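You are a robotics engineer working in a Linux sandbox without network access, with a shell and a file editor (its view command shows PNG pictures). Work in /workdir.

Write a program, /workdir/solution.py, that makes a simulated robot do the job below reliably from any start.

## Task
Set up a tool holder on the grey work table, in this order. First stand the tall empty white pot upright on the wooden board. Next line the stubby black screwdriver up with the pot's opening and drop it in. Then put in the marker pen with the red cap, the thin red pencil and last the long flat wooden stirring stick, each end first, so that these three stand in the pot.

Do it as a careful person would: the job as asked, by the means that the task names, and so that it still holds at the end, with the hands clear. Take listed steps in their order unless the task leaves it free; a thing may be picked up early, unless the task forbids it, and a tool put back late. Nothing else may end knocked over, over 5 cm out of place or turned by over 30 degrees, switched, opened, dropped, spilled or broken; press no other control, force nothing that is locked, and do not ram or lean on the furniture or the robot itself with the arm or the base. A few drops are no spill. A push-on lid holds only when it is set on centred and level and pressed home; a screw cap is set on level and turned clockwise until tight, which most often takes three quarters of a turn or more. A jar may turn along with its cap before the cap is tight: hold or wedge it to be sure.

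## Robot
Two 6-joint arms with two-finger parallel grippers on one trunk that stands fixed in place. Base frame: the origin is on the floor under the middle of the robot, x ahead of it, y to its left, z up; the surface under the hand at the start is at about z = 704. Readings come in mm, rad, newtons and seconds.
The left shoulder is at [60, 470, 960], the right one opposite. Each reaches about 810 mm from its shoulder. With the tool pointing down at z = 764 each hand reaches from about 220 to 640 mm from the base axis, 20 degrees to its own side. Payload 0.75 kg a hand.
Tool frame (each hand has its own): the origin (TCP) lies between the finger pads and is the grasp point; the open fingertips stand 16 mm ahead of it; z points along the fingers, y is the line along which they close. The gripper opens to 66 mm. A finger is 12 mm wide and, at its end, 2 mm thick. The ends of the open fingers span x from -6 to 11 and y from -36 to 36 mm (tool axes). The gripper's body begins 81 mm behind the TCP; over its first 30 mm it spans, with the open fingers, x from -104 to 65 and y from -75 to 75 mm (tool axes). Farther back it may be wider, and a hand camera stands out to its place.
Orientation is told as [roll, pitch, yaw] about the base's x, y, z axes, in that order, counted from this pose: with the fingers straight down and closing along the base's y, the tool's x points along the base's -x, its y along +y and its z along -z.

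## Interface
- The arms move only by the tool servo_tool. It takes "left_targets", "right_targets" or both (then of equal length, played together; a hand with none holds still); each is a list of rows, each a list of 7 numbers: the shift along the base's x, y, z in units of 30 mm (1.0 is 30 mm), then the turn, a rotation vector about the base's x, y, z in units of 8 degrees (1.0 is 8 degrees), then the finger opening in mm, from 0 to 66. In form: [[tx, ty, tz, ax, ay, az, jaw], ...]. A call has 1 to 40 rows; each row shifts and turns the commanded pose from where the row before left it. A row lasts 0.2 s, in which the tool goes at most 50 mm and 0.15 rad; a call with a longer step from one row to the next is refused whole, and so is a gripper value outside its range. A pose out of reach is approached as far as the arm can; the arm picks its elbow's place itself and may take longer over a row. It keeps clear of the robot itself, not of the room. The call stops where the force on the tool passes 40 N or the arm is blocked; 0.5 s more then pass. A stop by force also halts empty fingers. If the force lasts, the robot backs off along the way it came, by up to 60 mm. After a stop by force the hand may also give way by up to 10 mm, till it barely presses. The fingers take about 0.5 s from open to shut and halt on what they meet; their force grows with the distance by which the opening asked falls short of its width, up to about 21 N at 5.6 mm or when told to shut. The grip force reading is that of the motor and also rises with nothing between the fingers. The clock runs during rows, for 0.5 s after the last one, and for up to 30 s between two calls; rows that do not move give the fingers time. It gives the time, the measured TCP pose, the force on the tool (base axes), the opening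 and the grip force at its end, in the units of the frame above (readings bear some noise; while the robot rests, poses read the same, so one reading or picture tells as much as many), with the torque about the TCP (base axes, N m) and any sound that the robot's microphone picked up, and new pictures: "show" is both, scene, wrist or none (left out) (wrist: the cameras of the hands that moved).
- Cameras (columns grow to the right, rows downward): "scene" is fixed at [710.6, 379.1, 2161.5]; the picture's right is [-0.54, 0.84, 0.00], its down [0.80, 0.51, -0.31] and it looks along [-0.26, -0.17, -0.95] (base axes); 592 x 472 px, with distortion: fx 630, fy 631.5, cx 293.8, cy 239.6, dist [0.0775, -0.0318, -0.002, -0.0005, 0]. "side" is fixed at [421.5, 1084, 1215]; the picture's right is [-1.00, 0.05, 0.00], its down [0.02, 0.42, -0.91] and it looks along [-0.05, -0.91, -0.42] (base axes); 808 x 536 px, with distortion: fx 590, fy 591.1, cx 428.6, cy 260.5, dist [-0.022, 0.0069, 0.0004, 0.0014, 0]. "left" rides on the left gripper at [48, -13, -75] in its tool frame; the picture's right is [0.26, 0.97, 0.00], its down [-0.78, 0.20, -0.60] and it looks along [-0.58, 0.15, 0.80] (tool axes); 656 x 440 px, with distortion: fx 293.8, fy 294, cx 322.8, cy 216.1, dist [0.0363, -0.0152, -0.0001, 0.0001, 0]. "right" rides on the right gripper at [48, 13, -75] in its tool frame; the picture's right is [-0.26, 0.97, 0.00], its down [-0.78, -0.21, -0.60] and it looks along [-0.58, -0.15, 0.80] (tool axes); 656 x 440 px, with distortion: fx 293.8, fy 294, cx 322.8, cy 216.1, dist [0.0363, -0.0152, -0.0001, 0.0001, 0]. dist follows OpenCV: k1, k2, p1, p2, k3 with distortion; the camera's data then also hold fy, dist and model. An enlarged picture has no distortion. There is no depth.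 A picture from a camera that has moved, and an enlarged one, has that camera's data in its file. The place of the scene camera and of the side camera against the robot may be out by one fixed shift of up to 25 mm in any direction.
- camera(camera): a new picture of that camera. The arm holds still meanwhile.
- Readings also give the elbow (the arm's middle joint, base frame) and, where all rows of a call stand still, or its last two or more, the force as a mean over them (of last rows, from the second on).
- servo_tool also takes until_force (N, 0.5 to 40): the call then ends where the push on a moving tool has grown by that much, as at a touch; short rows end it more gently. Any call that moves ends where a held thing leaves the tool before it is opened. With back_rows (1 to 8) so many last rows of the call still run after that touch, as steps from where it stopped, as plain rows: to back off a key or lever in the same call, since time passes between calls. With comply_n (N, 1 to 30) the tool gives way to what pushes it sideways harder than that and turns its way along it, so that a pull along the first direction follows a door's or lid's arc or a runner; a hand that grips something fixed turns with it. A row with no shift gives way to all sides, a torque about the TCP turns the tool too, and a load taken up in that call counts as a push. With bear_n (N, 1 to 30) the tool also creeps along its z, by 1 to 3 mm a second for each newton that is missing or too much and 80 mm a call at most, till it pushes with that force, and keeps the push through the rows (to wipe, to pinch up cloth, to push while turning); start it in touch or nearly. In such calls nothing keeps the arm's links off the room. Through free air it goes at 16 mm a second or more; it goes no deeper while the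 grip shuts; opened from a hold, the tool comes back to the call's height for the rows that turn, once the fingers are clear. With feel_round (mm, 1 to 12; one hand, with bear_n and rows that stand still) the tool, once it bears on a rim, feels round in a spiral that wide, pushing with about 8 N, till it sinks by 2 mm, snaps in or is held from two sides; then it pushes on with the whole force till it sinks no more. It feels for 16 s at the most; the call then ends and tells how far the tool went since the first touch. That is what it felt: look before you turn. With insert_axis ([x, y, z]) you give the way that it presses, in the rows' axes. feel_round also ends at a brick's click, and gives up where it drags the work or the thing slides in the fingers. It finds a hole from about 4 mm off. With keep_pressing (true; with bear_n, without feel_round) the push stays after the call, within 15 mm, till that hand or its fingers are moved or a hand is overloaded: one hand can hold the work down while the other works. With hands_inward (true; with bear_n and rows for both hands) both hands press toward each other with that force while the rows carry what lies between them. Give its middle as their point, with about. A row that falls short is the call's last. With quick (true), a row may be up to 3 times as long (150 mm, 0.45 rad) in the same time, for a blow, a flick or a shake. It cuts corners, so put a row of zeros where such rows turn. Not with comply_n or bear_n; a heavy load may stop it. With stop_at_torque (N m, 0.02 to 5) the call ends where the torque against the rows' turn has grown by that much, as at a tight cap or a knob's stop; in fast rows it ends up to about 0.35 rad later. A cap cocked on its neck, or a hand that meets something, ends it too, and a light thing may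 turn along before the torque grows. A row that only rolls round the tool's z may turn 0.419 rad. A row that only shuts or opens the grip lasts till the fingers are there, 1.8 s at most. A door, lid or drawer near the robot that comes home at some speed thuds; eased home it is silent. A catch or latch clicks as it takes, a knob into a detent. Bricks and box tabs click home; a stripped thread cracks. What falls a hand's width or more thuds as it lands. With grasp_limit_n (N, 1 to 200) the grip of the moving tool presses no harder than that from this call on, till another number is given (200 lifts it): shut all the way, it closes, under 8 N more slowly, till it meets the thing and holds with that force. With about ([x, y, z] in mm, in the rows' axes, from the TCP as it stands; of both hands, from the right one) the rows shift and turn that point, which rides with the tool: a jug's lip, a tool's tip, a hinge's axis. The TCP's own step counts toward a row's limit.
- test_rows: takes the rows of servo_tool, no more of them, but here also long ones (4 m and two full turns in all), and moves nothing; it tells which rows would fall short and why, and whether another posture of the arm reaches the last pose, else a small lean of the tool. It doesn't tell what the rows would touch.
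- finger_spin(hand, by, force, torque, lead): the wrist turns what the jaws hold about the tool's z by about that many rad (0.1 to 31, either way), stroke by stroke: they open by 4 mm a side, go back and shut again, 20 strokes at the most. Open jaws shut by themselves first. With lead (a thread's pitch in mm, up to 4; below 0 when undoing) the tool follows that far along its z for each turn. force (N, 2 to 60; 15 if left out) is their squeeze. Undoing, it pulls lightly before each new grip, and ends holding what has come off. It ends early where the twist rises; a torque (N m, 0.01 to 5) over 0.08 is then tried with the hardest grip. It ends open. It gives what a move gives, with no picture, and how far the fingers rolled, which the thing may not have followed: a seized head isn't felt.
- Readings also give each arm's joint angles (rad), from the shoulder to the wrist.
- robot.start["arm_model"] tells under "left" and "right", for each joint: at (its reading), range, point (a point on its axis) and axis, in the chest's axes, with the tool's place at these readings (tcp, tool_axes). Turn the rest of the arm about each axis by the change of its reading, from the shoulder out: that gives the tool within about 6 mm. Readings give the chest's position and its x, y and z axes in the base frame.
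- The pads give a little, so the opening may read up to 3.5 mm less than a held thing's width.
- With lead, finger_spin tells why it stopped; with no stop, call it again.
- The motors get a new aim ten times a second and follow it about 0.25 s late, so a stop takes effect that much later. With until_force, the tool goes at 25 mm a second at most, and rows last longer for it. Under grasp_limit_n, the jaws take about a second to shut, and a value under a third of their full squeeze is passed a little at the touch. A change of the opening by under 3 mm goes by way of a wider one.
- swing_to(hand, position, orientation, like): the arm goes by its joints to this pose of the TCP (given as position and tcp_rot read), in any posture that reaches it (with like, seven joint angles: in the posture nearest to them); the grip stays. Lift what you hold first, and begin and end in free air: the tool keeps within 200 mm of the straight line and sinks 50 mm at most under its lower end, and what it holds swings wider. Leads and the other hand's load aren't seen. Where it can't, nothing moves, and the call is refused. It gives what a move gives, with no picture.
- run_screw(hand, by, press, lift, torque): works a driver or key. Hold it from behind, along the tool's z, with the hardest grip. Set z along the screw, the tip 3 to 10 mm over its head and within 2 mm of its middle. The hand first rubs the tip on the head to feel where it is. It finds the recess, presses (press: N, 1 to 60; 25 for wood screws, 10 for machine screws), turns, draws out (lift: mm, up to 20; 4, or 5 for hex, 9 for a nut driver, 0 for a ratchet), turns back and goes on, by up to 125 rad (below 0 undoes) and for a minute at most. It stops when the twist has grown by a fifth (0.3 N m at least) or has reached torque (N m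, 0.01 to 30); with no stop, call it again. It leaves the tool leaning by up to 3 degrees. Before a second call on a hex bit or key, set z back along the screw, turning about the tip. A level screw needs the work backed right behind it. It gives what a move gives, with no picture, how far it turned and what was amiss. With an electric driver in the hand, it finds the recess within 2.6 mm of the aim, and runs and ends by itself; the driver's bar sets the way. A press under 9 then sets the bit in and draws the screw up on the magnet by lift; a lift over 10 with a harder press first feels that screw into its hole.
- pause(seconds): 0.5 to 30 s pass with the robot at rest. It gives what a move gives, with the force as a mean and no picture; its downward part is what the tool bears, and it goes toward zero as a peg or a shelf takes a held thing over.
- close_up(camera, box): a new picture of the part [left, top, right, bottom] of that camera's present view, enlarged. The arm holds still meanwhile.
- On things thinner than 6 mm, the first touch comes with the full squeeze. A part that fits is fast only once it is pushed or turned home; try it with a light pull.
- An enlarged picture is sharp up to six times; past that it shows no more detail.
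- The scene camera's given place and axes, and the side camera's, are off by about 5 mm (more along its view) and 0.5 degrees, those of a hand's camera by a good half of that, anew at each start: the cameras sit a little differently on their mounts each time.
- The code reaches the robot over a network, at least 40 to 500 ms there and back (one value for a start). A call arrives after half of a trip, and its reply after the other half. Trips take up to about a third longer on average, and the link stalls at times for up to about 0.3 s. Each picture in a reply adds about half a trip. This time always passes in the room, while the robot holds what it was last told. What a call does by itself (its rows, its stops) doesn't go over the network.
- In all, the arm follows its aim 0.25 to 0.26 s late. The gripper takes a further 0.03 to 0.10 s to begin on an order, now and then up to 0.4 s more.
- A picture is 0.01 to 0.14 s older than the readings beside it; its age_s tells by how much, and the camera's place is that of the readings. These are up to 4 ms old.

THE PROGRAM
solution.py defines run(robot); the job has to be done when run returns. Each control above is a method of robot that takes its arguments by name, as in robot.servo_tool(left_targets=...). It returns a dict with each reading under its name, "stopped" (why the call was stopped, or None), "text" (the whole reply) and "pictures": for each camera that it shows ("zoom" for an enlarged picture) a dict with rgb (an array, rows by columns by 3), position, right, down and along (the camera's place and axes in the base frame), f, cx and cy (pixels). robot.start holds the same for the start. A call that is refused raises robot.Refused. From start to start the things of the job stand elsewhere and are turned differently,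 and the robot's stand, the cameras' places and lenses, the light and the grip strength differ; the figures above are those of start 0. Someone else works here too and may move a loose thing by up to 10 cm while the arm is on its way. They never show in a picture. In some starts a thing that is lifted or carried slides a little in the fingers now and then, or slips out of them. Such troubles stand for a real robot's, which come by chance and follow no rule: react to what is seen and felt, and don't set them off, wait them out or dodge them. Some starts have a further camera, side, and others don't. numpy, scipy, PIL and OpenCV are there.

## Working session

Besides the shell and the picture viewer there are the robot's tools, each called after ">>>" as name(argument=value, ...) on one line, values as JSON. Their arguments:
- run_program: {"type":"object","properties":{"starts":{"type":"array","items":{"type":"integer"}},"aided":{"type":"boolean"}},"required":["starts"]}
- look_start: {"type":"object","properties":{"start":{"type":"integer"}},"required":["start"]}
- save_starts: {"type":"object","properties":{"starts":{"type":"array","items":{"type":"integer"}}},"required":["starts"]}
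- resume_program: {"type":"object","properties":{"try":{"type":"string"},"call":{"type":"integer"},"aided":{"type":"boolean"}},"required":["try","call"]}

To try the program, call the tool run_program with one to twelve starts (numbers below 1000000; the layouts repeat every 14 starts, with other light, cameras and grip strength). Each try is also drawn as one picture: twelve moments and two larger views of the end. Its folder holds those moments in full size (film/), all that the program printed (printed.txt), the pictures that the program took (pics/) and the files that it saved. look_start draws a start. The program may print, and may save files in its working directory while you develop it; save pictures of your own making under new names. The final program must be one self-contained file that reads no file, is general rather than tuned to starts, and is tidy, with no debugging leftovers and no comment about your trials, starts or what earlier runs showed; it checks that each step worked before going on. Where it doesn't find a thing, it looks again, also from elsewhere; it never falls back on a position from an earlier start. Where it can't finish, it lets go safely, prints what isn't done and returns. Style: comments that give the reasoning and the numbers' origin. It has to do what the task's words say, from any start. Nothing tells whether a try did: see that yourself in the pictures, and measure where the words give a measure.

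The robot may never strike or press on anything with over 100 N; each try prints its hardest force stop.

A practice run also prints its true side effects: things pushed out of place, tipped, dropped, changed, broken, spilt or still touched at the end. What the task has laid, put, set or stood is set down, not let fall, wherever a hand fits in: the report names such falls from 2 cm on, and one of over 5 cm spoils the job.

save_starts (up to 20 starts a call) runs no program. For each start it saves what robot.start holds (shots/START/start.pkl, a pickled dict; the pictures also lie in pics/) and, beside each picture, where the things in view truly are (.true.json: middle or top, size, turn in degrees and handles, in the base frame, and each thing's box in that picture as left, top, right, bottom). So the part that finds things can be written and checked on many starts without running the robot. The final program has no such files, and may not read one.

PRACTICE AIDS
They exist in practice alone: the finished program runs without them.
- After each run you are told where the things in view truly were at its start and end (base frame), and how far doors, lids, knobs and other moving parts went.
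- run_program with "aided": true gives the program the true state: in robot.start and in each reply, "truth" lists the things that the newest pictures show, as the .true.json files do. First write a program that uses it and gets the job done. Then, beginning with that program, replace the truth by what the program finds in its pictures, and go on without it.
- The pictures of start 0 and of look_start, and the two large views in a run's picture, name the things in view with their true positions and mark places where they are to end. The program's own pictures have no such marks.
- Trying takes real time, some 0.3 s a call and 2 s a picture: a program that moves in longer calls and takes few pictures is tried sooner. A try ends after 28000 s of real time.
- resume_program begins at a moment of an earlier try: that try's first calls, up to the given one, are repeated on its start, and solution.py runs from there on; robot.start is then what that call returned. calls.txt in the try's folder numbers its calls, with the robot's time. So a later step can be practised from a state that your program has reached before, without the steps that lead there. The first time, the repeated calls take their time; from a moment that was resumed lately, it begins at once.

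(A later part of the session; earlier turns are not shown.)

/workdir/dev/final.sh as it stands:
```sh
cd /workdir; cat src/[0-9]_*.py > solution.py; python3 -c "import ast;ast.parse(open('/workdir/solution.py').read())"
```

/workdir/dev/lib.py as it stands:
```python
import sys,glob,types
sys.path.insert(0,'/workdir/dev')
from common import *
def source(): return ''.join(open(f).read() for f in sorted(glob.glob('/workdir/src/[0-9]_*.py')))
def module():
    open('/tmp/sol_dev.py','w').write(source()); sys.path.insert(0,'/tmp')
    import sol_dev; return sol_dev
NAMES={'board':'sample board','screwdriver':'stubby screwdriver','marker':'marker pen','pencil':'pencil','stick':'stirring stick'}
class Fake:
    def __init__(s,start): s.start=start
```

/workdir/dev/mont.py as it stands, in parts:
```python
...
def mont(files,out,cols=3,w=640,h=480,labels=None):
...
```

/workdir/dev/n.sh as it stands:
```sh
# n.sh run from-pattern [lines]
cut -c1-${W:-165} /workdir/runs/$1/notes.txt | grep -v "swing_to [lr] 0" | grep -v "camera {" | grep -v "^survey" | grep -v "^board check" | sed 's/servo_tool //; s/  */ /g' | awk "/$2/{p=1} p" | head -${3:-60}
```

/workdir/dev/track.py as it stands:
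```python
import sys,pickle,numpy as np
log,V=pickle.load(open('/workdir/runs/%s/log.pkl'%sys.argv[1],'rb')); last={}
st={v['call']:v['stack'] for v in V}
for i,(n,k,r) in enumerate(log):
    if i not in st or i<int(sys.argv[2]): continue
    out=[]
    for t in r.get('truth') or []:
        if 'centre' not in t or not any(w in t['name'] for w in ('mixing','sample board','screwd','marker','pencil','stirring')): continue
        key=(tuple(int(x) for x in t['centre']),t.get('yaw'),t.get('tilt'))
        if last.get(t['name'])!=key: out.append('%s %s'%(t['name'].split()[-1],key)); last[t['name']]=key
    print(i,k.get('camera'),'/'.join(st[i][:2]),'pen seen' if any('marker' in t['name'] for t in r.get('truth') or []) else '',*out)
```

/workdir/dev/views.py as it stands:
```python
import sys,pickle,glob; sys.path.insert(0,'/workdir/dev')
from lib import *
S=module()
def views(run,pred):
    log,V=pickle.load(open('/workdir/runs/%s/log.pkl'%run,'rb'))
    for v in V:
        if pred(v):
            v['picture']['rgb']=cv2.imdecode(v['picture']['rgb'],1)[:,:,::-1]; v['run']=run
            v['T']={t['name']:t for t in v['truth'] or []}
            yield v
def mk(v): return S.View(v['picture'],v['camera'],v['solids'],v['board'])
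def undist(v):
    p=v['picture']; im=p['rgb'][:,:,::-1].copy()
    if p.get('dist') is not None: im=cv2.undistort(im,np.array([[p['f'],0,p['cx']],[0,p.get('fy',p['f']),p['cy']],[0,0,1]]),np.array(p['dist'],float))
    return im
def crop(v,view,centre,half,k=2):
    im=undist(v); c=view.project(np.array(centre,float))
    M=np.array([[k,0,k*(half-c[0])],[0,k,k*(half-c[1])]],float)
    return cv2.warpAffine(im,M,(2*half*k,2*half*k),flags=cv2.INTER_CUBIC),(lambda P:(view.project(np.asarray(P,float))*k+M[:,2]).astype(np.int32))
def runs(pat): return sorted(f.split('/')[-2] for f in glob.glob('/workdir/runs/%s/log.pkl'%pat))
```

>>> run_program(starts=[57,60,61,62,64,66,55,56], aided=true)

```text
start 57: the program ran to its end; ended at 458 s after 381 calls; force stops 0; side effects: none; picture: runs/021_start57/film.png
truly, at the start (base frame, mm): mixing pot middle [471.0, 279.0, 769.0], turned -174.0 degrees; sample board middle [389.0, 36.0, 710.0], turned 98.0 degrees; stubby screwdriver middle [377.0, -335.0, 720.0], turned 61.0 degrees; marker pen middle [430.0, -120.0, 713.0], turned 0.0 degrees; pencil middle [512.0, -280.0, 708.0], turned -144.0 degrees; stirring stick middle [519.0, 475.0, 708.0], turned 123.0 degrees
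truly, at the end (base frame, mm): mixing pot middle [394.0, 35.0, 781.0], turned -171.0 degrees; sample board middle [389.0, 36.0, 710.0], turned 98.0 degrees; stubby screwdriver middle [400.0, 34.0, 736.0], turned 139.0 degrees; marker pen middle [404.0, 72.0, 787.0], turned 87.0 degrees; pencil middle [358.0, 1.0, 804.0], turned -129.0 degrees; stirring stick middle [340.0, 35.0, 833.0], turned -4.0 degrees; lifter lever middle [409.0, -700.0, 766.0], turned to 48.0 degrees (shut 48.0, open 0.0); suction lifter middle [430.0, -700.0, 760.0], turned -90.0 degrees
truly, parts that move: lifter lever turns from 48 (shut) to 0 (open) degrees: 48 at the start, 48 to 48 on the way, 48 at the end
Setback while standing the pot on the board: the fingers missed the pot
Setback while putting in the stick: stopped (left hand): the held thing left the tool; the commanded pose is now the measured one

start 60: the program ran to its end; ended at 419 s after 330 calls; force stops 0; side effects: none; picture: runs/021_start60/film.png
truly, at the start (base frame, mm): mixing pot middle [333.0, 179.0, 769.0], turned -178.0 degrees; sample board middle [381.0, -52.0, 710.0], turned 147.0 degrees; stubby screwdriver middle [312.0, -480.0, 720.0], turned -143.0 degrees; marker pen middle [509.0, -245.0, 713.0], turned 21.0 degrees; pencil middle [476.0, -419.0, 708.0], turned -69.0 degrees; stirring stick middle [439.0, 316.0, 708.0], turned -164.0 degrees
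truly, at the end (base frame, mm): mixing pot middle [379.0, -47.0, 781.0], turned -177.0 degrees; sample board middle [381.0, -52.0, 710.0], turned 147.0 degrees; stubby screwdriver middle [372.0, -47.0, 734.0], turned -38.0 degrees; marker pen middle [416.0, -25.0, 787.0], turned -152.0 degrees; pencil middle [352.0, -91.0, 804.0], turned 60.0 degrees; stirring stick middle [387.0, -101.0, 835.0], turned -82.0 degrees
truly, parts that move: lifter lever turns from 48 (shut) to 0 (open) degrees: 48 at the start, 48 to 48 on the way, 48 at the end
Setback while putting in the screwdriver: stopped in row 9 (right hand): the held thing left the tool; the commanded pose is now the measured one

start 61: the program ran to its end; ended at 389 s after 330 calls; force stops 0; side effects: none; picture: runs/021_start61/film.png
truly, at the start (base frame, mm): mixing pot middle [431.0, 372.0, 769.0], turned 57.0 degrees; sample board middle [465.0, 92.0, 710.0], turned -28.0 degrees; stubby screwdriver middle [465.0, -342.0, 720.0], turned -4.0 degrees; marker pen middle [380.0, -97.0, 713.0], turned 156.0 degrees; pencil middle [446.0, -285.0, 708.0], turned 175.0 degrees; stirring stick middle [397.0, 521.0, 708.0], turned 6.0 degrees
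truly, at the end (base frame, mm): mixing pot middle [477.0, 82.0, 781.0], turned 49.0 degrees; sample board middle [465.0, 92.0, 710.0], turned -28.0 degrees; stubby screwdriver middle [482.0, 84.0, 734.0], turned 177.0 degrees; marker pen middle [467.0, 44.0, 787.0], turned -106.0 degrees; pencil middle [449.0, 126.0, 805.0], turned 115.0 degrees; stirring stick middle [487.0, 138.0, 839.0], turned 77.0 degrees; lifter lever middle [408.0, -700.0, 766.0], turned to 48.0 degrees (shut 48.0, open 0.0); suction lifter middle [430.0, -700.0, 760.0], turned -90.0 degrees
truly, parts that move: lifter lever turns from 48 (shut) to 0 (open) degrees: 48 at the start, 48 to 48 on the way, 48 at the end
Setback while putting in the pencil: the pencil is not where it was

start 62: the program ran to its end; ended at 446 s after 346 calls; force stops 0; side effects: none; picture: runs/021_start62/film.png
truly, at the start (base frame, mm): mixing pot middle [486.0, 91.0, 769.0], turned 78.0 degrees; sample board middle [407.0, -137.0, 710.0], turned 2.0 degrees; stubby screwdriver middle [476.0, -505.0, 720.0], turned -134.0 degrees; marker pen middle [555.0, -293.0, 713.0], turned 162.0 degrees; pencil middle [361.0, -325.0, 708.0], turned -144.0 degrees; stirring stick middle [482.0, 283.0, 708.0], turned 10.0 degrees
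truly, at the end (base frame, mm): mixing pot middle [401.0, -123.0, 781.0], turned 84.0 degrees; sample board middle [407.0, -137.0, 710.0], turned 2.0 degrees; stubby screwdriver middle [398.0, -120.0, 736.0], turned -28.0 degrees; marker pen middle [439.0, -113.0, 787.0], turned 19.0 degrees; pencil middle [390.0, -121.0, 786.0], turned 126.0 degrees; stirring stick middle [417.0, -69.0, 838.0], turned -109.0 degrees; lifter lever middle [408.0, -650.0, 766.0], turned to 48.0 degrees (shut 48.0, open 0.0); suction lifter middle [430.0, -650.0, 760.0], turned -90.0 degrees
truly, parts that move: lifter lever turns from 48 (shut) to 0 (open) degrees: 48 at the start, 48 to 48 on the way, 48 at the end

start 64: the program ran to its end; ended at 386 s after 325 calls; force stops 0; side effects: none; picture: runs/021_start64/film.png
truly, at the start (base frame, mm): mixing pot middle [427.0, 238.0, 769.0], turned 2.0 degrees; sample board middle [550.0, 37.0, 710.0], turned -12.0 degrees; stubby screwdriver middle [390.0, -435.0, 720.0], turned 63.0 degrees; marker pen middle [458.0, -258.0, 713.0], turned 177.0 degrees; pencil middle [463.0, -198.0, 708.0], turned 5.0 degrees; stirring stick middle [550.0, 337.0, 708.0], turned -1.0 degrees
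truly, at the end (base frame, mm): mixing pot middle [535.0, 49.0, 781.0], turned -10.0 degrees; sample board middle [550.0, 37.0, 710.0], turned -12.0 degrees; stubby screwdriver middle [542.0, 50.0, 736.0], turned -109.0 degrees; marker pen middle [494.0, 36.0, 787.0], turned -163.0 degrees; pencil middle [560.0, 3.0, 804.0], turned 124.0 degrees; stirring stick middle [590.0, 45.0, 838.0], turned 160.0 degrees; lifter lever middle [459.0, -700.0, 766.0], turned to 48.0 degrees (shut 48.0, open 0.0); suction lifter middle [480.0, -700.0, 760.0], turned -90.0 degrees
truly, parts that move: lifter lever turns from 48 (shut) to 0 (open) degrees: 48 at the start, 48 to 48 on the way, 48 at the end

start 66: the program ran to its end; ended at 478 s after 350 calls; force stops 0; side effects: none; picture: runs/021_start66/film.png
truly, at the start (base frame, mm): mixing pot middle [378.0, 102.0, 769.0], turned 111.0 degrees; sample board middle [388.0, -146.0, 710.0], turned -76.0 degrees; stubby screwdriver middle [491.0, -536.0, 720.0], turned 80.0 degrees; marker pen middle [418.0, -383.0, 713.0], turned 1.0 degrees; pencil middle [384.0, -516.0, 708.0], turned -43.0 degrees; stirring stick middle [473.0, 360.0, 708.0], turned 116.0 degrees
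truly, at the end (base frame, mm): mixing pot middle [364.0, -144.0, 781.0], turned 120.0 degrees; sample board middle [388.0, -146.0, 710.0], turned -76.0 degrees; stubby screwdriver middle [361.0, -140.0, 736.0], turned -22.0 degrees; marker pen middle [403.0, -130.0, 787.0], turned -179.0 degrees; pencil middle [343.0, -195.0, 805.0], turned 84.0 degrees; stirring stick middle [368.0, -87.0, 839.0], turned 83.0 degrees; lifter lever middle [359.0, -650.0, 766.0], turned to 48.0 degrees (shut 48.0, open 0.0); suction lifter middle [380.0, -650.0, 760.0], turned -90.0 degrees
truly, parts that move: lifter lever turns from 48 (shut) to 0 (open) degrees: 48 at the start, 48 to 48 on the way, 48 at the end
Setback while putting in the stick: the stick met something on its way down

start 55: the program ran to its end; ended at 440 s after 331 calls; force stops 0; side effects: none; picture: runs/021_start55/film.png
truly, at the start (base frame, mm): mixing pot middle [375.0, 244.0, 769.0], turned -174.0 degrees; sample board middle [400.0, 47.0, 710.0], turned 173.0 degrees; stubby screwdriver middle [352.0, -345.0, 720.0], turned -113.0 degrees; marker pen middle [355.0, -146.0, 713.0], turned -47.0 degrees; pencil middle [343.0, -235.0, 708.0], turned -8.0 degrees; stirring stick middle [458.0, 413.0, 708.0], turned 29.0 degrees
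truly, at the end (base frame, mm): mixing pot middle [390.0, 56.0, 781.0], turned -170.0 degrees; sample board middle [400.0, 47.0, 710.0], turned 173.0 degrees; stubby screwdriver middle [390.0, 62.0, 736.0], turned -30.0 degrees; marker pen middle [392.0, 21.0, 786.0], turned 82.0 degrees; pencil middle [436.0, 84.0, 805.0], turned -151.0 degrees; stirring stick middle [402.0, 110.0, 839.0], turned -90.0 degrees; lifter lever middle [358.0, -600.0, 766.0], turned to 48.0 degrees (shut 48.0, open 0.0); suction lifter middle [380.0, -600.0, 760.0], turned -90.0 degrees
truly, parts that move: lifter lever turns from 48 (shut) to 0 (open) degrees: 48 at the start, 48 to 48 on the way, 48 at the end
Setback while putting in the pencil: the pencil is not where it was

start 56: the program ran to its end; ended at 445 s after 345 calls; force stops 0; side effects: none; picture: runs/021_start56/film.png
truly, at the start (base frame, mm): mixing pot middle [526.0, 339.0, 769.0], turned 16.0 degrees; sample board middle [458.0, 29.0, 710.0], turned -172.0 degrees; stubby screwdriver middle [353.0, -187.0, 720.0], turned -175.0 degrees; marker pen middle [364.0, -133.0, 713.0], turned 176.0 degrees; pencil middle [505.0, -195.0, 708.0], turned -170.0 degrees; stirring stick middle [466.0, 543.0, 708.0], turned -21.0 degrees
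truly, at the end (base frame, mm): mixing pot middle [468.0, 40.0, 781.0], turned 22.0 degrees; sample board middle [458.0, 29.0, 710.0], turned -172.0 degrees; stubby screwdriver middle [474.0, 34.0, 733.0], turned -173.0 degrees; marker pen middle [470.0, 78.0, 787.0], turned 84.0 degrees; pencil middle [456.0, -7.0, 803.0], turned -128.0 degrees; stirring stick middle [420.0, 67.0, 840.0], turned -7.0 degrees; lifter lever middle [408.0, -700.0, 766.0], turned to 48.0 degrees (shut 48.0, open 0.0); suction lifter middle [430.0, -700.0, 760.0], turned -90.0 degrees
truly, parts that move: lifter lever turns from 48 (shut) to 0 (open) degrees: 48 at the start, 48 to 48 on the way, 48 at the end
```

```bash
cd /workdir; sh dev/final.sh; cp solution.py bak/final_021.py; sh dev/n.sh 021_start57 "===== stand_pot" 45; echo; python3 dev/track.py 021_start57 50 | head -12; echo ------; sh dev/n.sh 021_start62 "PLAN pencil" 60
```

```text
===== stand_pot
STATE 1 stand_pot call 56
refind pot 0.86216855 [472. 278. 704.]
 #64 l 1 t74.9 [417. 311. 896.] [ 0.43 0.18 1.92 -0.03 0.95 -1.71] F [-3. 1. 4.] P4.8 w 66.2 
refind pot 0.7621342 [470. 278. 704.]
 #66 l 4 t76.5 [415. 311. 860.] [ 0.43 0.24 1.97 -0.03 0.84 -1.7 ] F [2. 1. 6.] P5.3 w 44.0 
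 #67 l 3 t77.8 [415. 310. 850.] [ 0.43 0.26 1.98 -0.03 0.8 -1.7 ] F [ 1. -0. 6.] P5.8 w 44.0 
 #68 l 3 t79.0 [414. 310. 840.] [ 0.43 0.28 1.99 -0.02 0.77 -1.72] F [ 1. -2. 7.] P5.8 w 44.0 
 #69 l 2 t80.0 [415. 310. 832.] [ 0.43 0.3 2. -0.02 0.75 -1.72] F [ 2. -2. 6.] P5.4 w 44.0 
 #70 l 1 t80.8 [415. 310. 828.] [ 0.43 0.3 2.01 -0.03 0.72 -1.71] F [2. 0. 6.] P5.5 w 44.0 
 #71 l 1 t81.7 [414. 310. 823.] [ 0.43 0.32 2.01 -0.03 0.72 -1.71] F [-3. 2. 3.] P3.7 w 44.0 
 #72 l 1 t82.5 [414. 310. 821.] [ 0.43 0.32 2.01 -0.03 0.71 -1.71] F [-0. -0. 6.] P6.1 w 44.0 
 #73 l 1 t83.3 [416. 309. 820.] [ 0.43 0.33 2.01 -0.03 0.7 -1.71] F [ 2. -0. 7.] P6.3 w 44.0 
pinch_pot -0.907082203691516
 #74 l 2 t84.6 [416. 309. 820.] [ 0.43 0.33 2.01 -0.03 0.7 -1.71] F [-2. 0. 3.] P3.1 w 0.3 
!!!!! Setback while standing the pot on the board: the fingers missed the pot
 #75 l 4 t86.2 [415. 310. 819.] [ 0.43 0.33 2.01 -0.03 0.7 -1.71] F [-2. 1. 4.] P3.6 w 12.5 
 #76 l 8 t88.4 [410. 312. 892.] [ 0.43 0.18 1.92 -0.02 0.98 -1.72] F [ 0. -2. -10.] P-9.5 w 12.5 
 #77 l 2 t89.8 [411. 312. 894.] [ 0.43 0.18 1.92 -0.02 0.98 -1.73] F [ 8. -4. -5.] P-7.9 w 66.0 
===== stand_pot
STATE 2 stand_pot call 77
refind pot 0.8803213 [417. 304. 704.]
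 #86 l 1 t102.0 [362. 338. 896.] [ 0.43 0. 2.15 -0.03 0.89 -1.72] F [10. -4. -5.] P-9.0 w 66.0 
refind pot 0.879102 [416. 303. 704.]
 #88 l 4 t103.6 [365. 335. 872.] [ 0.43 0.04 2.2 -0.04 0.76 -1.7 ] F [2. 0. 7.] P6.2 w 43.7 
 #89 l 2 t104.7 [361. 335. 858.] [ 0.43 0.08 2.21 -0.02 0.75 -1.72] F [-1. 0. 6.] P5.4 w 43.7 
 #90 l 3 t105.9 [361. 336. 849.] [ 0.43 0.1 2.22 -0.02 0.72 -1.72] F [ 2. -2. 7.] P5.6 w 43.7 
 #91 l 3 t107.1 [362. 336. 839.] [ 0.43 0.13 2.22 -0.02 0.69 -1.71] F [2. 0. 7.] P5.8 w 43.7 
 #92 l 2 t108.1 [362. 335. 832.] [ 0.43 0.15 2.23 -0.02 0.66 -1.72] F [2. 0. 7.] P5.8 w 43.7 
 #93 l 1 t109.0 [361. 335. 827.] [ 0.43 0.15 2.24 -0.03 0.63 -1.72] F [ 3. -0. 8.] P6.6 w 43.7 
 #94 l 1 t109.8 [358. 336. 822.] [ 0.43 0.17 2.25 -0.03 0.63 -1.72] F [-7. 4. 3.] P4.0 w 43.7 
 #95 l 1 t110.6 [358. 336. 819.] [ 0.43 0.18 2.24 -0.02 0.63 -1.72] F [-10. 3. 4.] P6.1 w 43.7 
pinch_pot -0.9611932652844644
 #96 l 2 t111.8 [360. 335. 820.] [ 0.43 0.18 2.24 -0.02 0.62 -1.72] F [-4. 2. 4.] P4.4 w 2.0 
 #97 l 7 t113.9 [356. 337. 857.] [ 0.43 0.09 2.2 -0.02 0.79 -1.72] F [ 0. 0. -11.] P-10.8 w 2.0 
 #98 l 2 t114.9 [360. 335. 869.] [ 0.43 0.06 2.19 -0.02 0.81 -1.72] F [ -0. -1. -12.] P-10.9 w 2.0 
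 #99 l 14 t118.3 [338. 70. 878.] [ 1. 0.49 1.49 -0.1 1.07 -1.12] F [-9. 15. -0.] P3.7 w 2.0 
 #100 l 1 t119.2 [333. 65. 870.] [ 1.01 0.51 1.49 -0.1 1.06 -1.09] F [-4. 9. 3.] P4.7 w 2.0 
 #101 close_up {'camera': 'scene', 'box': [153, 116, 377, 339]}
TRUE mixing pot [389.0, 40.0, 818.0] yaw -171.0 tilt 0 [753.0, 884.0]
 #102 l 2 t120.5 [332. 63. 856.] [ 1.02 0.53 1.51 -0.1 1.02 -1.09] F [ 2. -2. 5.] P4.5 w 2.0 
 #103 l 1 t121.3 [332. 66. 853.] [ 1.02 0.53 1.51 -0.1 1.01 -1.09] F [ 1. -3. 5.] P4.3 w 2.0 
 #104 l 2 t122.3 [330. 67. 843.] [ 1.01 0.55 1.52 -0.1 1. -1.09] F [-2. 2. 5.] P4.9 w 2.0 
 #105 l 2 t123.4 [332. 65. 838.] [ 1.01 0.55 1.53 -0.1 0.97 -1.09] F [ 1. -3. 6.] P4.8 w 2.0 
 #106 l 1 t124.2 [331. 66. 835.] [ 1.01 0.56 1.54 -0.1 0.96 -1.09] F [ 1. -4. 5.] P3.9 w 2.0 

51 right sight_board/calibrate pen seen pot ((471, 279, 769), -174.0, 0) board ((389, 36, 710), 98.0, 0) screwdriver ((377, -335, 720), 61.0, 0) pen ((430, -120, 713), 0.0, 0) pencil ((512, -280, 708), -144.0, 0) stick ((519, 475, 708), 123.0, 0)
55 scene take_overview/calibrate pen seen
56 scene calibrate/g pen seen
57 scene take_overview/survey pen seen
60 left look_at/stand_pot pen seen
65 left pinch_pot/stand_pot pen seen
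80 scene take_overview/survey pen seen pot ((417, 304, 769), -175.0, 0)
83 left look_at/stand_pot pen seen
87 left pinch_pot/stand_pot pen seen
101 scene carry_pot/stand_pot pen seen pot ((389, 40, 818), -171.0, 0)
115 left look_at/stand_pot pen seen pot ((388, 41, 781), -171.0, 0)
119 scene take_overview/survey pen seen
------
PLAN pencil right cost 1.67 end -1 slant -30 lean -0 goal [ 398. -175.98 805.38] [ 0. -0.17 0.98]
 #247 r 1 t312.8 [ 303. -354. 776.] [ 0.31 0.2 2.77 -0.5 -0.4 0.13] F [5. 3. 7.] P4.9 w 66.1 
low look pencil 0.9715223107486963 [-3.61 -0.49 0. ]
 #249 r 3 t314.4 [ 294. -356. 742.] [ 0.3 0.4 2.77 -0.37 -0.57 -0.04] F [-4. -0. 11.] P6.2 w 34.1 
 #250 r 1 t315.3 [ 302. -356. 742.] [ 0.29 0.41 2.75 -0.38 -0.57 -0.03] F [-6. 1. 11.] P6.2 w 34.1 
 #251 r 2 t316.4 [ 305. -354. 735.] [ 0.29 0.45 2.74 -0.36 -0.6 -0.05] F [-2. -3. 12.] P7.0 w 34.1 
 #252 r 1 t317.2 [ 304. -355. 731.] [ 0.3 0.48 2.74 -0.34 -0.63 -0.07] F [-7. -1. 8.] P3.6 w 34.1 
 #253 r 1 t318.1 [ 303. -355. 728.] [ 0.3 0.48 2.73 -0.34 -0.62 -0.07] F [-3. -3. 12.] P6.9 w 34.1 
 #254 r 1 t319.0 [ 302. -355. 725.] [ 0.3 0.5 2.73 -0.34 -0.63 -0.07] F [-6. -1. 13.] P6.6 w 34.1 
touch 0.7327405269194287
 #255 r 2 t320.3 [ 302. -354. 725.] [ 0.3 0.51 2.73 -0.34 -0.64 -0.08] F [-3. -1. 14.] P7.9 w 6.3 
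 #256 r 7 t322.4 [ 304. -354. 770.] [ 0.3 0.24 2.76 -0.5 -0.42 0.12] F [ 8. 4. -16.] P-9.5 w 6.3 
 #261 r 1 t330.5 [ 383. -184. 1033.] [ 1.07 -0.07 2.11 1.82 -0.86 1.95] F [ -5. -13. -3.] P3.4 w 6.2 
 #262 close_up {'camera': 'scene', 'box': [164, 92, 377, 305]}
HELD pencil middle off (tool axes) [ 1.21 -2.52 3.97] tilt 90 expected 80 z [876.0, 1047.0]
hover pot 0.9587612 [ 397. -126. 716.]
hover pot 0.9587612 [ 397. -126. 716.]
 #263 r 2 t332.0 [ 385. -181. 1024.] [ 1.07 -0.04 2.12 1.78 -0.85 2.02] F [1. 2. 6.] P3.7 w 6.2 
 #264 r 1 t332.9 [ 382. -182. 1016.] [ 1.07 -0.04 2.15 1.76 -0.83 2.05] F [-0. 3. 6.] P3.9 w 6.2 
 #265 r 15 t336.6 [ 384. -181. 915.] [ 1.07 0.2 2.25 1.44 -0.82 2.51] F [2. 4. 5.] P3.3 w 6.2 
 #266 r 3 t337.9 [ 384. -180. 905.] [ 1.07 0.24 2.27 1.38 -0.83 2.58] F [1. 4. 6.] P4.1 w 6.2 
 #267 r 3 t339.1 [ 385. -179. 895.] [ 1.07 0.27 2.27 1.34 -0.83 2.64] F [1. 3. 6.] P4.2 w 6.2 
 #268 r 2 t340.2 [ 384. -180. 888.] [ 1.07 0.29 2.27 1.33 -0.84 2.67] F [2. 3. 6.] P4.5 w 6.2 
 #269 r 1 t341.1 [ 383. -178. 884.] [ 1.07 0.3 2.28 1.29 -0.84 2.7 ] F [1. 3. 6.] P4.4 w 6.2 
 #270 r 1 t342.0 [ 382. -179. 879.] [ 1.07 0.31 2.28 1.29 -0.84 2.7 ] F [ 2. -1. 6.] P4.4 w 6.2 
 #271 r 1 t343.0 [ 383. -180. 877.] [ 1.07 0.32 2.28 1.29 -0.85 2.71] F [-5. -7. 10.] P7.6 w 6.2 
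 #272 r 1 t343.9 [ 384. -178. 877.] [ 1.07 0.33 2.27 1.28 -0.85 2.72] F [ -6. -11. 11.] P8.6 w 6.2 
 #273 r 1 t344.8 [ 385. -179. 877.] [ 1.07 0.33 2.27 1.29 -0.85 2.71] F [-2. -4. 2.] P1.2 w 6.2 
insert 0.5231040672844074
 #274 r 8 t347.3 [ 383. -177. 875.] [ 1.07 0.33 2.27 1.3 -0.84 2.7 ] F [ 1. -1. 2.] P1.4 w 38.4 
 #275 r 2 t348.3 [ 383. -180. 877.] [ 1.07 0.32 2.27 1.33 -0.84 2.66] F [ 3. 6. -11.] P-8.6 w 38.4 
 #276 r 2 t349.4 [ 382. -178. 887.] [ 1.07 0.28 2.27 1.34 -0.83 2.63] F [ 0. 1. -10.] P-7.8 w 38.4 
 #277 r 7 t351.5 [ 355. -176. 914.] [ 1.15 0.18 2.3 1.48 -0.86 2.55] F [ 8. 12. -7.] P-7.2 w 38.4 
 #278 r 4 t353.0 [ 354. -180. 955.] [ 1.15 0.06 2.27 1.62 -0.86 2.33] F [ -0. -1. -10.] P-7.3 w 38.4 
 #279 r 2 t354.3 [ 353. -180. 956.] [ 1.16 0.05 2.27 1.62 -0.86 2.33] F [ 1. -2. -8.] P-6.1 w 65.9 
TRUE mixing pot [401.0, -123.0, 781.0] yaw 84.0 tilt 0 [716.0, 846.0]
TRUE stubby screwdriver [398.0, -120.0, 736.0] yaw -28.0 tilt 0 [720.0, 753.0]
TRUE marker pen [439.0, -114.0, 787.0] yaw 17.0 tilt 76 [720.0, 855.0]
TRUE pencil [403.0, -176.0, 805.0] yaw -86.0 tilt 90 [720.0, 891.0]
refind pot 0.9441187 [ 398. -126. 716.]
in pot screwdriver 0.8426101639866829 [ 394.84 -122.96 736.5 ] [ 0.86 -0.51 0. ]
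in pot marker 0.897003136575222 [ 433.32 -116.94 786.93] [0.31 0.06 0.95]
in pot pencil 0.8499999716877937 [ 399.76 -186.57 806.06] [ 0. -0.02 1. ]
===== stick
STATE 5 stick call 282
locate stick 0.998868703084554 [482.3 277.21 708. ] [0.99 0.16 0. ]
low look stick 1.0000000149011612 [0.46 2.5 0. ]
PLAN stick left cost 2.34 end 1 slant 30 lean -0 goal [412.02 -73.68 839.22] [-0.04 -0.15 -0.99]
 #294 l 2 t380.0 [417. 283. 770.] [ 0.67 0.45 2.16 -1.1 0.43 -1.28] F [ 10. -7. -11.] P-9.1 w 66.0 
low look stick 0.5666666701436043 [-1.13 -0.38 0. ]
 #296 l 3 t381.6 [422. 278. 755.] [ 0.67 0.5 2.16 -1.3 0.39 -1.05] F [-0. -1. 5.] P4.4 w 48.0 
 #297 l 2 t382.7 [416. 287. 737.] [ 0.67 0.55 2.16 -1.32 0.41 -1.03] F [-8. 7. 9.] P6.3 w 48.0 
 #298 l 1 t383.6 [419. 284. 739.] [ 0.67 0.55 2.14 -1.29 0.41 -1.06] F [-9. 8. 6.] P3.4 w 48.0 
 #299 l 2 t384.7 [420. 285. 733.] [ 0.67 0.57 2.14 -1.34 0.41 -1. ] F [-6. 5. 8.] P5.9 w 48.0 
 #300 l 2 t385.7 [419. 284. 728.] [ 0.67 0.59 2.13 -1.36 0.41 -0.98] F [-7. 7. 9.] P5.7 w 48.0 
 #301 l 1 t386.6 [420. 283. 726.] [ 0.67 0.6 2.13 -1.39 0.4 -0.95] F [-5. 3. 8.] P5.3 w 48.0 
 #302 l 1 t387.5 [419. 283. 722.] [ 0.67 0.61 2.13 -1.41 0.4 -0.93] F [-7. 5. 8.] P5.1 w 48.0 
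 #303 l 1 t388.4 [420. 285. 720.] [ 0.66 0.61 2.13 -1.44 0.4 -0.91] F [-7. 4. 7.] P4.7 w 48.0 
 #304 l 1 t389.4 [420. 285. 718.] [ 0.67 0.62 2.13 -1.43 0.41 -0.91] F [-11. 6. 14.] P9.6 w 48.3 
 #305 l 1 t390.3 [420. 285. 718.] [ 0.67 0.62 2.13 -1.41 0.41 -0.93] F [-1. 1. 0.] P0.1 w 48.2 
```

```bash
cd /workdir; grep -v "^  #" runs/021_start66/notes.txt | cut -c1-170 | awk '/===== stick/{p=1} p' | grep -v "^survey"; for s in 61 55; do grep -v "^  #" runs/021_start$s/notes.txt | cut -c1-170 | awk '/===== pencil/{p=1} /===== stick/{p=0} p' | grep pencil; done; grep -h "^locate\|^low look [smp]" runs/021_*/notes.txt | awk '{print $1,$2,$3,substr($4,1,4)}' | grep "low" | awk '{printf "%s:%s ",substr($3,1,3),$4}'
```

```text
===== stick
STATE 5 stick call 237
locate stick 0.9995147734880447 [472.26 357.11 708.  ] [ 0.45 -0.89  0.  ]
low look stick 1.0000000149011612 [2.82 5.75 0.  ]
PLAN stick left cost 0.74 end 1 slant 22 lean -0 goal [373.15 -85.6  839.34] [-0.04 -0.14 -0.99]
low look stick 0.5666666701436043 [-1.62  0.03  0.  ]
touch -0.11755395012266945
HELD stirring stick middle off (tool axes) [ 1.37 -3.33  6.7 ] tilt 105 expected 82 z [875.0, 1109.0]
hover pot 0.90258867 [ 371. -140.  716.]
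hover pot 0.90258867 [ 371. -140.  716.]
insert 24.35131813453131
lay_down 0.2527400666031099
!!!!! Setback while putting in the stick: the stick met something on its way down
===== stick
STATE 6 stick call 287
TRUE mixing pot [364.0, -145.0, 781.0] yaw 119.0 tilt 0 [716.0, 846.0]
TRUE stubby screwdriver [361.0, -141.0, 736.0] yaw -23.0 tilt 0 [720.0, 753.0]
TRUE marker pen [404.0, -131.0, 787.0] yaw 179.0 tilt 78 [719.0, 856.0]
TRUE pencil [343.0, -195.0, 805.0] yaw 84.0 tilt 96 [719.0, 891.0]
refind pot 0.9317924 [ 367. -147.  716.]
in pot screwdriver 0.7229598611593246 [ 363.56 -140.93  736.5 ] [ 0.92 -0.39  0.  ]
in pot marker 0.8281288668513298 [ 403.76 -134.08  787.24] [-0.29  0.   -0.96]
in pot pencil 0.7840854302048683 [ 343.53 -202.23  806.09] [-0.02  0.05 -1.  ]
in pot stick 0.30461955070495605 [ 411.07 -109.69  832.46] [-0.37  0.1  -0.92]
TRUE mixing pot [364.0, -145.0, 781.0] yaw 119.0 tilt 0 [716.0, 846.0]
TRUE stubby screwdriver [361.0, -141.0, 736.0] yaw -23.0 tilt 0 [720.0, 753.0]
TRUE marker pen [404.0, -131.0, 787.0] yaw 179.0 tilt 78 [719.0, 856.0]
TRUE pencil [343.0, -195.0, 805.0] yaw 84.0 tilt 96 [719.0, 891.0]
refind pot 0.8746145 [ 368. -147.  716.]
in pot screwdriver 0.9310939118266106 [ 364.56 -140.93  736.5 ] [ 0.92 -0.39  0.  ]
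in pot marker 0.9217618405818939 [ 404.88 -134.76  787.27] [-0.28 -0.01 -0.96]
in pot pencil 0.7504141181707382 [ 345.18 -202.82  806.08] [-0.    0.03 -1.  ]
in pot stick 0.20615598559379578 [ 335.81 -103.28  826.68] [ 0.49  0.04 -0.87]
locate stick 0.9982149942297838 [471.24 354.62 708.  ] [ 0.45 -0.89  0.  ]
low look stick 1.0000000149011612 [3.1  5.42 0.  ]
PLAN stick left cost 2.30 end 1 slant 22 lean -0 goal [370.15 -92.6  839.34] [-0.04 -0.14 -0.99]
low look stick 0.5666666701436043 [-1.67 -0.51  0.  ]
touch -0.37198777277535555
HELD stirring stick middle off (tool axes) [ 1.87 -4.46 -1.67] tilt 98 expected 82 z [878.0, 1117.0]
hover pot 0.8997524 [ 366. -146.  716.]
hover pot 0.8997524 [ 366. -146.  716.]
insert 1.1203760484399936
TRUE mixing pot [364.0, -144.0, 781.0] yaw 120.0 tilt 0 [716.0, 846.0]
TRUE stubby screwdriver [361.0, -140.0, 736.0] yaw -22.0 tilt 0 [720.0, 753.0]
TRUE marker pen [403.0, -130.0, 787.0] yaw -179.0 tilt 78 [719.0, 856.0]
TRUE pencil [343.0, -195.0, 805.0] yaw 84.0 tilt 96 [719.0, 891.0]
TRUE stirring stick [368.0, -87.0, 839.0] yaw 83.0 tilt 100 [720.0, 958.0]
refind pot 0.85935336 [ 367. -147.  716.]
in pot screwdriver 0.8922983184456825 [ 363.56 -140.93  736.5 ] [ 0.92 -0.39  0.  ]
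in pot marker 0.7675237655639648 [ 403.73 -135.4   787.18] [-0.29  0.01 -0.96]
in pot pencil 0.7856658473610878 [ 344.08 -202.14  806.09] [-0.02  0.05 -1.  ]
in pot stick 0.9591001644730568 [371.48 -86.34 839.91] [-0.03 -0.08 -1.  ]
===== pencil
STATE 4 pencil call 206
survey pencil 0.9755748385214247 [ 442.67 -283.34  708.  ] [-0.99  0.1   0.  ]
locate pencil 0.9755748385214247 [ 442.67 -283.34  708.  ] [-0.99  0.1   0.  ]
low look pencil 0.9579641411546618 [-3.09  0.87  0.  ]
PLAN pencil right cost 1.48 end -1 slant 38 lean 0 goal [427.76  69.81 805.38] [-0.17 -0.05  0.98]
low look pencil -0.30937498807907104 [-17.18   6.43   0.  ]
!!!!! Setback while putting in the pencil: the pencil is not where it was
===== pencil
STATE 5 pencil call 218
survey pencil 0.9686625462491065 [ 465.86 -211.34  708.  ] [-0.99  0.1   0.  ]
locate pencil 0.9686625462491065 [ 465.86 -211.34  708.  ] [-0.99  0.1   0.  ]
low look pencil 0.9762400933541358 [-2.28  0.02  0.  ]
PLAN pencil right cost 1.11 end -1 slant 30 lean 0 goal [451.51 127.15 805.38] [-0.09  0.15  0.98]
low look pencil 0.6749999523162842 [1.34 0.62 0.  ]
HELD pencil middle off (tool axes) [ 2.85  1.32 -2.04] tilt 80 expected 80 z [876.0, 1046.0]
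TRUE pencil [449.0, 126.0, 805.0] yaw 115.0 tilt 79 [720.0, 890.0]
in pot pencil 0.8489207103848457 [446.55 131.26 805.93] [-0.03  0.1   0.99]
===== pencil
STATE 4 pencil call 201
survey pencil 0.953338217921555 [ 348.16 -236.64  708.  ] [ 0.99 -0.14  0.  ]
locate pencil 0.953338217921555 [ 348.16 -236.64  708.  ] [ 0.99 -0.14  0.  ]
low look pencil 0.9999999776482582 [0.83 1.44 0.  ]
PLAN pencil right cost 0.39 end -1 slant 30 lean 0 goal [436.45  79.51 805.61] [0.13 0.08 0.99]
low look pencil -0.25312498211860657 [-16.91   1.7   -0.  ]
!!!!! Setback while putting in the pencil: the pencil is not where it was
===== pencil
STATE 5 pencil call 212
survey pencil 0.9580647409893572 [ 421.06 -227.11  708.  ] [ 0.99 -0.13  0.  ]
locate pencil 0.9580647409893572 [ 421.06 -227.11  708.  ] [ 0.99 -0.13  0.  ]
low look pencil 0.9994457788998261 [0.32 1.16 0.  ]
PLAN pencil right cost 0.53 end 1 slant 30 lean -0 goal [436.45  79.51 805.61] [-0.13 -0.08 -0.99]
low look pencil 0.6815808191895485 [-2.12  0.72  0.  ]
HELD pencil middle off (tool axes) [ 3.27  4.4  -4.7 ] tilt 81 expected 81 z [875.0, 1046.0]
TRUE pencil [435.0, 81.0, 805.0] yaw -151.0 tilt 80 [720.0, 890.0]
in pot pencil 0.803067721426487 [446.58  85.23 806.07] [-0.01 -0.02 -1.  ]
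scr:0.96 scr:0.90 mar:0.99 mar:0.76 pen:0.99 pen:-0.2 pen:0.99 pen:0.68 sti:1.00 sti:0.63 scr:0.99 scr:0.95 scr:1.00 scr:0.92 mar:0.98 mar:0.73 pen:0.97 pen:0.84 sti:1.00 sti:0.61 scr:0.93 scr:0.92 mar:0.99 mar:0.78 pen:0.99 pen:0.89 sti:1.00 sti:0.56 sti:1.00 sti:0.56 scr:0.95 scr:0.90 scr:1.00 scr:0.97 mar:0.99 mar:0.66 pen:0.98 pen:0.71 sti:1.00 sti:0.56 scr:0.94 scr:1.00 mar:0.99 mar:0.43 pen:0.95 pen:-0.3 pen:0.97 pen:0.67 sti:1.00 sti:0.56 scr:1.00 scr:0.99 mar:0.99 mar:0.64 mar:0.99 mar:0.64 pen:0.99 pen:0.97 sti:1.00 sti:0.56 scr:0.98 scr:0.91 mar:0.99 mar:0.90 pen:0.94 pen:0.88 sti:1.00 sti:0.50 scr:0.99 scr:0.97 mar:0.99 mar:0.76 pen:0.99 pen:0.71 sti:1.00 sti:0.56 sti:1.00 sti:0.56 
```

```bash
cd /workdir; sh dev/n.sh 021_start62 "#305" 60; python3 dev/track.py 021_start62 280; cat dev/gaps.py
```

```text
 #305 l 1 t390.3 [420. 285. 718.] [ 0.67 0.62 2.13 -1.41 0.41 -0.93] F [-1. 1. 0.] P0.1 w 48.2 
touch -2.406345140049666
 #306 l 2 t392.1 [419. 283. 719.] [ 0.67 0.62 2.12 -1.38 0.41 -0.97] F [-2. 1. -0.] P-0.4 w 20.8 
 #307 l 7 t394.3 [419. 286. 763.] [ 0.67 0.48 2.15 -1.11 0.44 -1.26] F [ 8. -7. -13.] P-10.0 w 20.8 
 #313 l 1 t402.7 [ 432. -42. 1075.] [ 0.67 0.67 0.98 1.27 1.15 -1.53] F [-21. 15. -4.] P3.7 w 20.9 
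 #314 close_up {'camera': 'scene', 'box': [164, 92, 377, 305]}
HELD stirring stick middle off (tool axes) [ 0.95 4.41 -4.29] tilt 98 expected 81 z [878.0, 1117.0]
hover pot 0.9538213 [ 397. -126. 716.]
hover pot 0.9538213 [ 397. -126. 716.]
 #315 l 2 t404.2 [ 432. -42. 1060.] [ 0.66 0.67 1.03 1.29 1.13 -1.59] F [ 7. -5. 5.] P2.0 w 20.9 
 #316 l 15 t407.9 [432. -42. 966.] [ 0.67 0.76 1.18 1.42 1.07 -1.88] F [ 2. -1. 5.] P3.9 w 20.9 
 #317 l 2 t409.0 [434. -43. 956.] [ 0.67 0.78 1.19 1.44 1.06 -1.89] F [-10. 8. 3.] P3.6 w 20.9 
 #318 l 1 t409.9 [436. -43. 956.] [ 0.67 0.78 1.18 1.43 1.05 -1.88] F [-18. 14. 1.] P3.1 w 20.9 
 #319 l 3 t411.2 [437. -43. 948.] [ 0.67 0.8 1.18 1.44 1.05 -1.91] F [-8. 8. 4.] P4.4 w 20.8 
 #320 l 3 t412.5 [438. -44. 941.] [ 0.67 0.81 1.18 1.45 1.04 -1.92] F [-2. 1. 5.] P4.4 w 20.8 
 #321 l 2 t413.6 [437. -43. 932.] [ 0.67 0.82 1.2 1.46 1.04 -1.95] F [ 4. -2. 5.] P4.5 w 20.8 
 #322 l 2 t414.6 [436. -43. 923.] [ 0.67 0.83 1.2 1.47 1.04 -1.96] F [-15. 10. 4.] P4.5 w 20.8 
 #323 l 1 t415.5 [438. -44. 919.] [ 0.67 0.84 1.2 1.47 1.04 -1.97] F [-5. 4. 5.] P4.3 w 20.8 
 #324 l 1 t416.4 [438. -44. 920.] [ 0.67 0.84 1.2 1.48 1.04 -1.98] F [1. 0. 5.] P4.6 w 20.8 
 #325 l 1 t417.3 [438. -44. 918.] [ 0.67 0.85 1.2 1.48 1.04 -1.99] F [ 3. -2. 5.] P4.3 w 20.8 
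 #326 l 1 t418.2 [439. -44. 917.] [ 0.66 0.85 1.2 1.48 1.04 -1.98] F [0. 0. 6.] P5.0 w 20.8 
 #327 l 1 t419.1 [439. -44. 917.] [ 0.66 0.85 1.2 1.49 1.04 -1.98] F [-8. 7. 7.] P6.7 w 20.8 
 #328 l 1 t420.0 [439. -44. 917.] [ 0.66 0.85 1.2 1.49 1.04 -1.98] F [ 3. -2. 9.] P7.5 w 20.8 
 #329 l 2 t421.1 [438. -43. 917.] [ 0.66 0.85 1.2 1.48 1.04 -1.97] F [ 0. -1. 2.] P1.8 w 20.8 
insert -0.8017424654600518
 #330 l 8 t424.0 [436. -42. 911.] [ 0.67 0.85 1.21 1.46 1.04 -1.95] F [-1. 0. 0.] P0.5 w 51.6 
 #331 l 2 t425.1 [435. -41. 910.] [ 0.67 0.85 1.2 1.45 1.04 -1.92] F [-7. 6. -5.] P-3.9 w 51.6 
 #332 l 2 t426.2 [435. -41. 912.] [ 0.67 0.85 1.2 1.44 1.04 -1.92] F [-1. -0. -9.] P-7.9 w 51.6 
 #333 l 2 t427.3 [436. -42. 923.] [ 0.67 0.83 1.19 1.44 1.04 -1.92] F [ 1. 1. -8.] P-6.9 w 51.6 
 #334 l 7 t429.4 [447. -15. 951.] [ 0.61 0.76 1.24 1.42 1.1 -1.93] F [ 19. -15. -6.] P-7.8 w 51.6 
 #335 l 4 t430.8 [446. -14. 989.] [ 0.61 0.7 1.21 1.37 1.11 -1.81] F [ -1. -1. -10.] P-8.4 w 51.6 
 #336 l 2 t432.1 [446. -14. 990.] [ 0.61 0.7 1.2 1.37 1.11 -1.81] F [ 6. -6. -6.] P-6.9 w 65.8 
TRUE mixing pot [401.0, -123.0, 781.0] yaw 84.0 tilt 0 [716.0, 846.0]
TRUE stubby screwdriver [398.0, -120.0, 736.0] yaw -28.0 tilt 0 [720.0, 753.0]
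TRUE marker pen [439.0, -113.0, 787.0] yaw 19.0 tilt 76 [719.0, 855.0]
TRUE pencil [390.0, -121.0, 786.0] yaw 126.0 tilt 79 [719.0, 854.0]
TRUE stirring stick [417.0, -69.0, 838.0] yaw -109.0 tilt 103 [720.0, 955.0]
refind pot 0.91759616 [ 398. -124. 716.]
in pot screwdriver 0.5965449780225754 [ 394.84 -120.96 736.5 ] [ 0.86 -0.51 0. ]
in pot marker 0.6510352473706007 [ 429.36 -128.44 783.56] [0.33 0.35 0.88]
in pot pencil 0.8022028431732906 [ 381.85 -116.15 790.35] [-0.34 0.51 0.79]
in pot stick 0.9998412363784155 [412.4 -62.5 840. ] [-0. -0. -1.]
282 right look_at/inspect pen seen pot ((401, -123, 781), 84.0, 0) board ((407, -137, 710), 2.0, 0) screwdriver ((398, -120, 736), -28.0, 0) pen ((439, -114, 787), 17.0, 76) pencil ((403, -176, 805), -86.0, 90) stick ((482, 283, 708), 10.0, 0)
286 scene take_overview/survey pen seen
290 left look_at/locate pen seen
295 left pick_up/g pen seen
314 scene recheck_pot/lower_into_pot pen seen stick ((417, -71, 997), -112.0, 98)
343 right look_at/inspect pen seen pen ((439, -113, 787), 19.0, 76) pencil ((390, -121, 786), 126.0, 79) stick ((417, -69, 838), -109.0, 103)
import sys; sys.path.insert(0,'/workdir/dev')
from lib import *; import pickle
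S=module(); run=sys.argv[1]; a0,a1=map(int,sys.argv[2:4])
log,V=pickle.load(open('runs/%s/log.pkl'%run,'rb')); st=pickle.load(open('runs/%s/states.pkl'%run,'rb'))[-1]
d,T=load(6); d=dict(d,**{k:v for k,v in log[0][2].items() if k!='pictures'})
arms={h:S.Arm(Fake(d),h) for h in('left','right')}; room=S.Room(arms.values())
for a,(o,c,m) in zip(arms.values(),st['arms']): a.offsets,a.camera_error,a.camera_mount=o,c,m
by={t.name:t for t in S.TOOLS}
v=[v for v in V if v['call']<=a0][-1]
room.board=st['board']; room.pot=v['pot']; room.things={by[k]:x for k,x in v['things'].items()}; last={}
for i in range(a0,a1):
    n,k,r=log[i]; h=k.get('hand') or next((x for x in arms if x+'_targets' in k),None)
    if not h or 'refused' in r: continue
    a=arms[h]; a.reading=r; P=S.transform(a.tool_pose(np.linspace(last.get(h,a.joints),a.joints,10)),a.hand_points(a.opening,8)); last[h]=a.joints
    print(i,n[:5],h[0],a.tool[:3,3].round(),'w%.0f'%a.opening,'pot %.0f'%room.from_pot(P).min(),*['%s %.0f'%(s.name[:3],room.from_thing(s,P).min()) for s in room.things])
```

```bash
cd /workdir; python3 dev/gaps.py 021_start62 314 347 | tail -22; python3 - <<'E'
import sys; sys.path.insert(0,'/workdir/dev')
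from views import *
ims=[];L=[]
for r in runs('021*'):
    vs=list(views(r,lambda v:'inspect' in v['stack']))
    for v in (vs[-2:] if '62' in r else vs[-1:]):
        view=mk(v); c=np.array(v['T']['mixing pot']['centre'],float)
        im,pr=crop(v,view,c+[0,0,50],140); ims.append(im); L.append(r+' #%d'%v['call'])
mont(ims,'/tmp/m.png',5,280,280,L)
E
```

```text
324 servo l [418. -52. 905.] w21 pot 46 scr 150 mar 63 pen 116
325 servo l [418. -52. 905.] w21 pot 46 scr 150 mar 63 pen 116
326 servo l [420. -52. 903.] w21 pot 45 scr 149 mar 62 pen 116
327 servo l [420. -52. 903.] w21 pot 45 scr 149 mar 62 pen 117
328 servo l [420. -52. 903.] w21 pot 45 scr 149 mar 62 pen 117
329 servo l [419. -51. 903.] w21 pot 45 scr 149 mar 62 pen 117
330 servo l [416. -49. 898.] w52 pot 38 scr 143 mar 54 pen 117
331 servo l [416. -49. 896.] w52 pot 37 scr 143 mar 53 pen 118
332 servo l [416. -49. 898.] w52 pot 37 scr 143 mar 53 pen 118
333 servo l [417. -50. 909.] w52 pot 38 scr 144 mar 54 pen 118
334 servo l [430. -23. 937.] w52 pot 49 scr 153 mar 61 pen 118
335 servo l [430. -22. 975.] w52 pot 84 scr 190 mar 99 pen 154
336 servo l [430. -22. 975.] w66 pot 121 scr 225 mar 130 pen 169
337 swing l [ 471.  174. 1025.] w66 pot 121 scr 226 mar 130 pen 170
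338 swing l [ 421.  380. 1074.] w66 pot 281 scr 379 mar 316 pen 367
339 swing l [ 287.  538. 1100.] w66 pot 460 scr 545 mar 503 pen 558
340 swing r [ 382. -447. 1092.] w66 pot 318 scr 433 mar 377 pen 290
341 swing r [ 435. -305. 1053.] w66 pot 210 scr 325 mar 243 pen 173
342 swing r [ 411. -145.  983.] w66 pot 120 scr 216 mar 117 pen 75
344 swing r [ 438. -303. 1043.] w66 pot 120 scr 216 mar 117 pen 75
345 swing r [ 386. -445. 1091.] w66 pot 200 scr 314 mar 233 pen 163
346 swing r [ 285. -537. 1101.] w66 pot 317 scr 431 mar 374 pen 288
```

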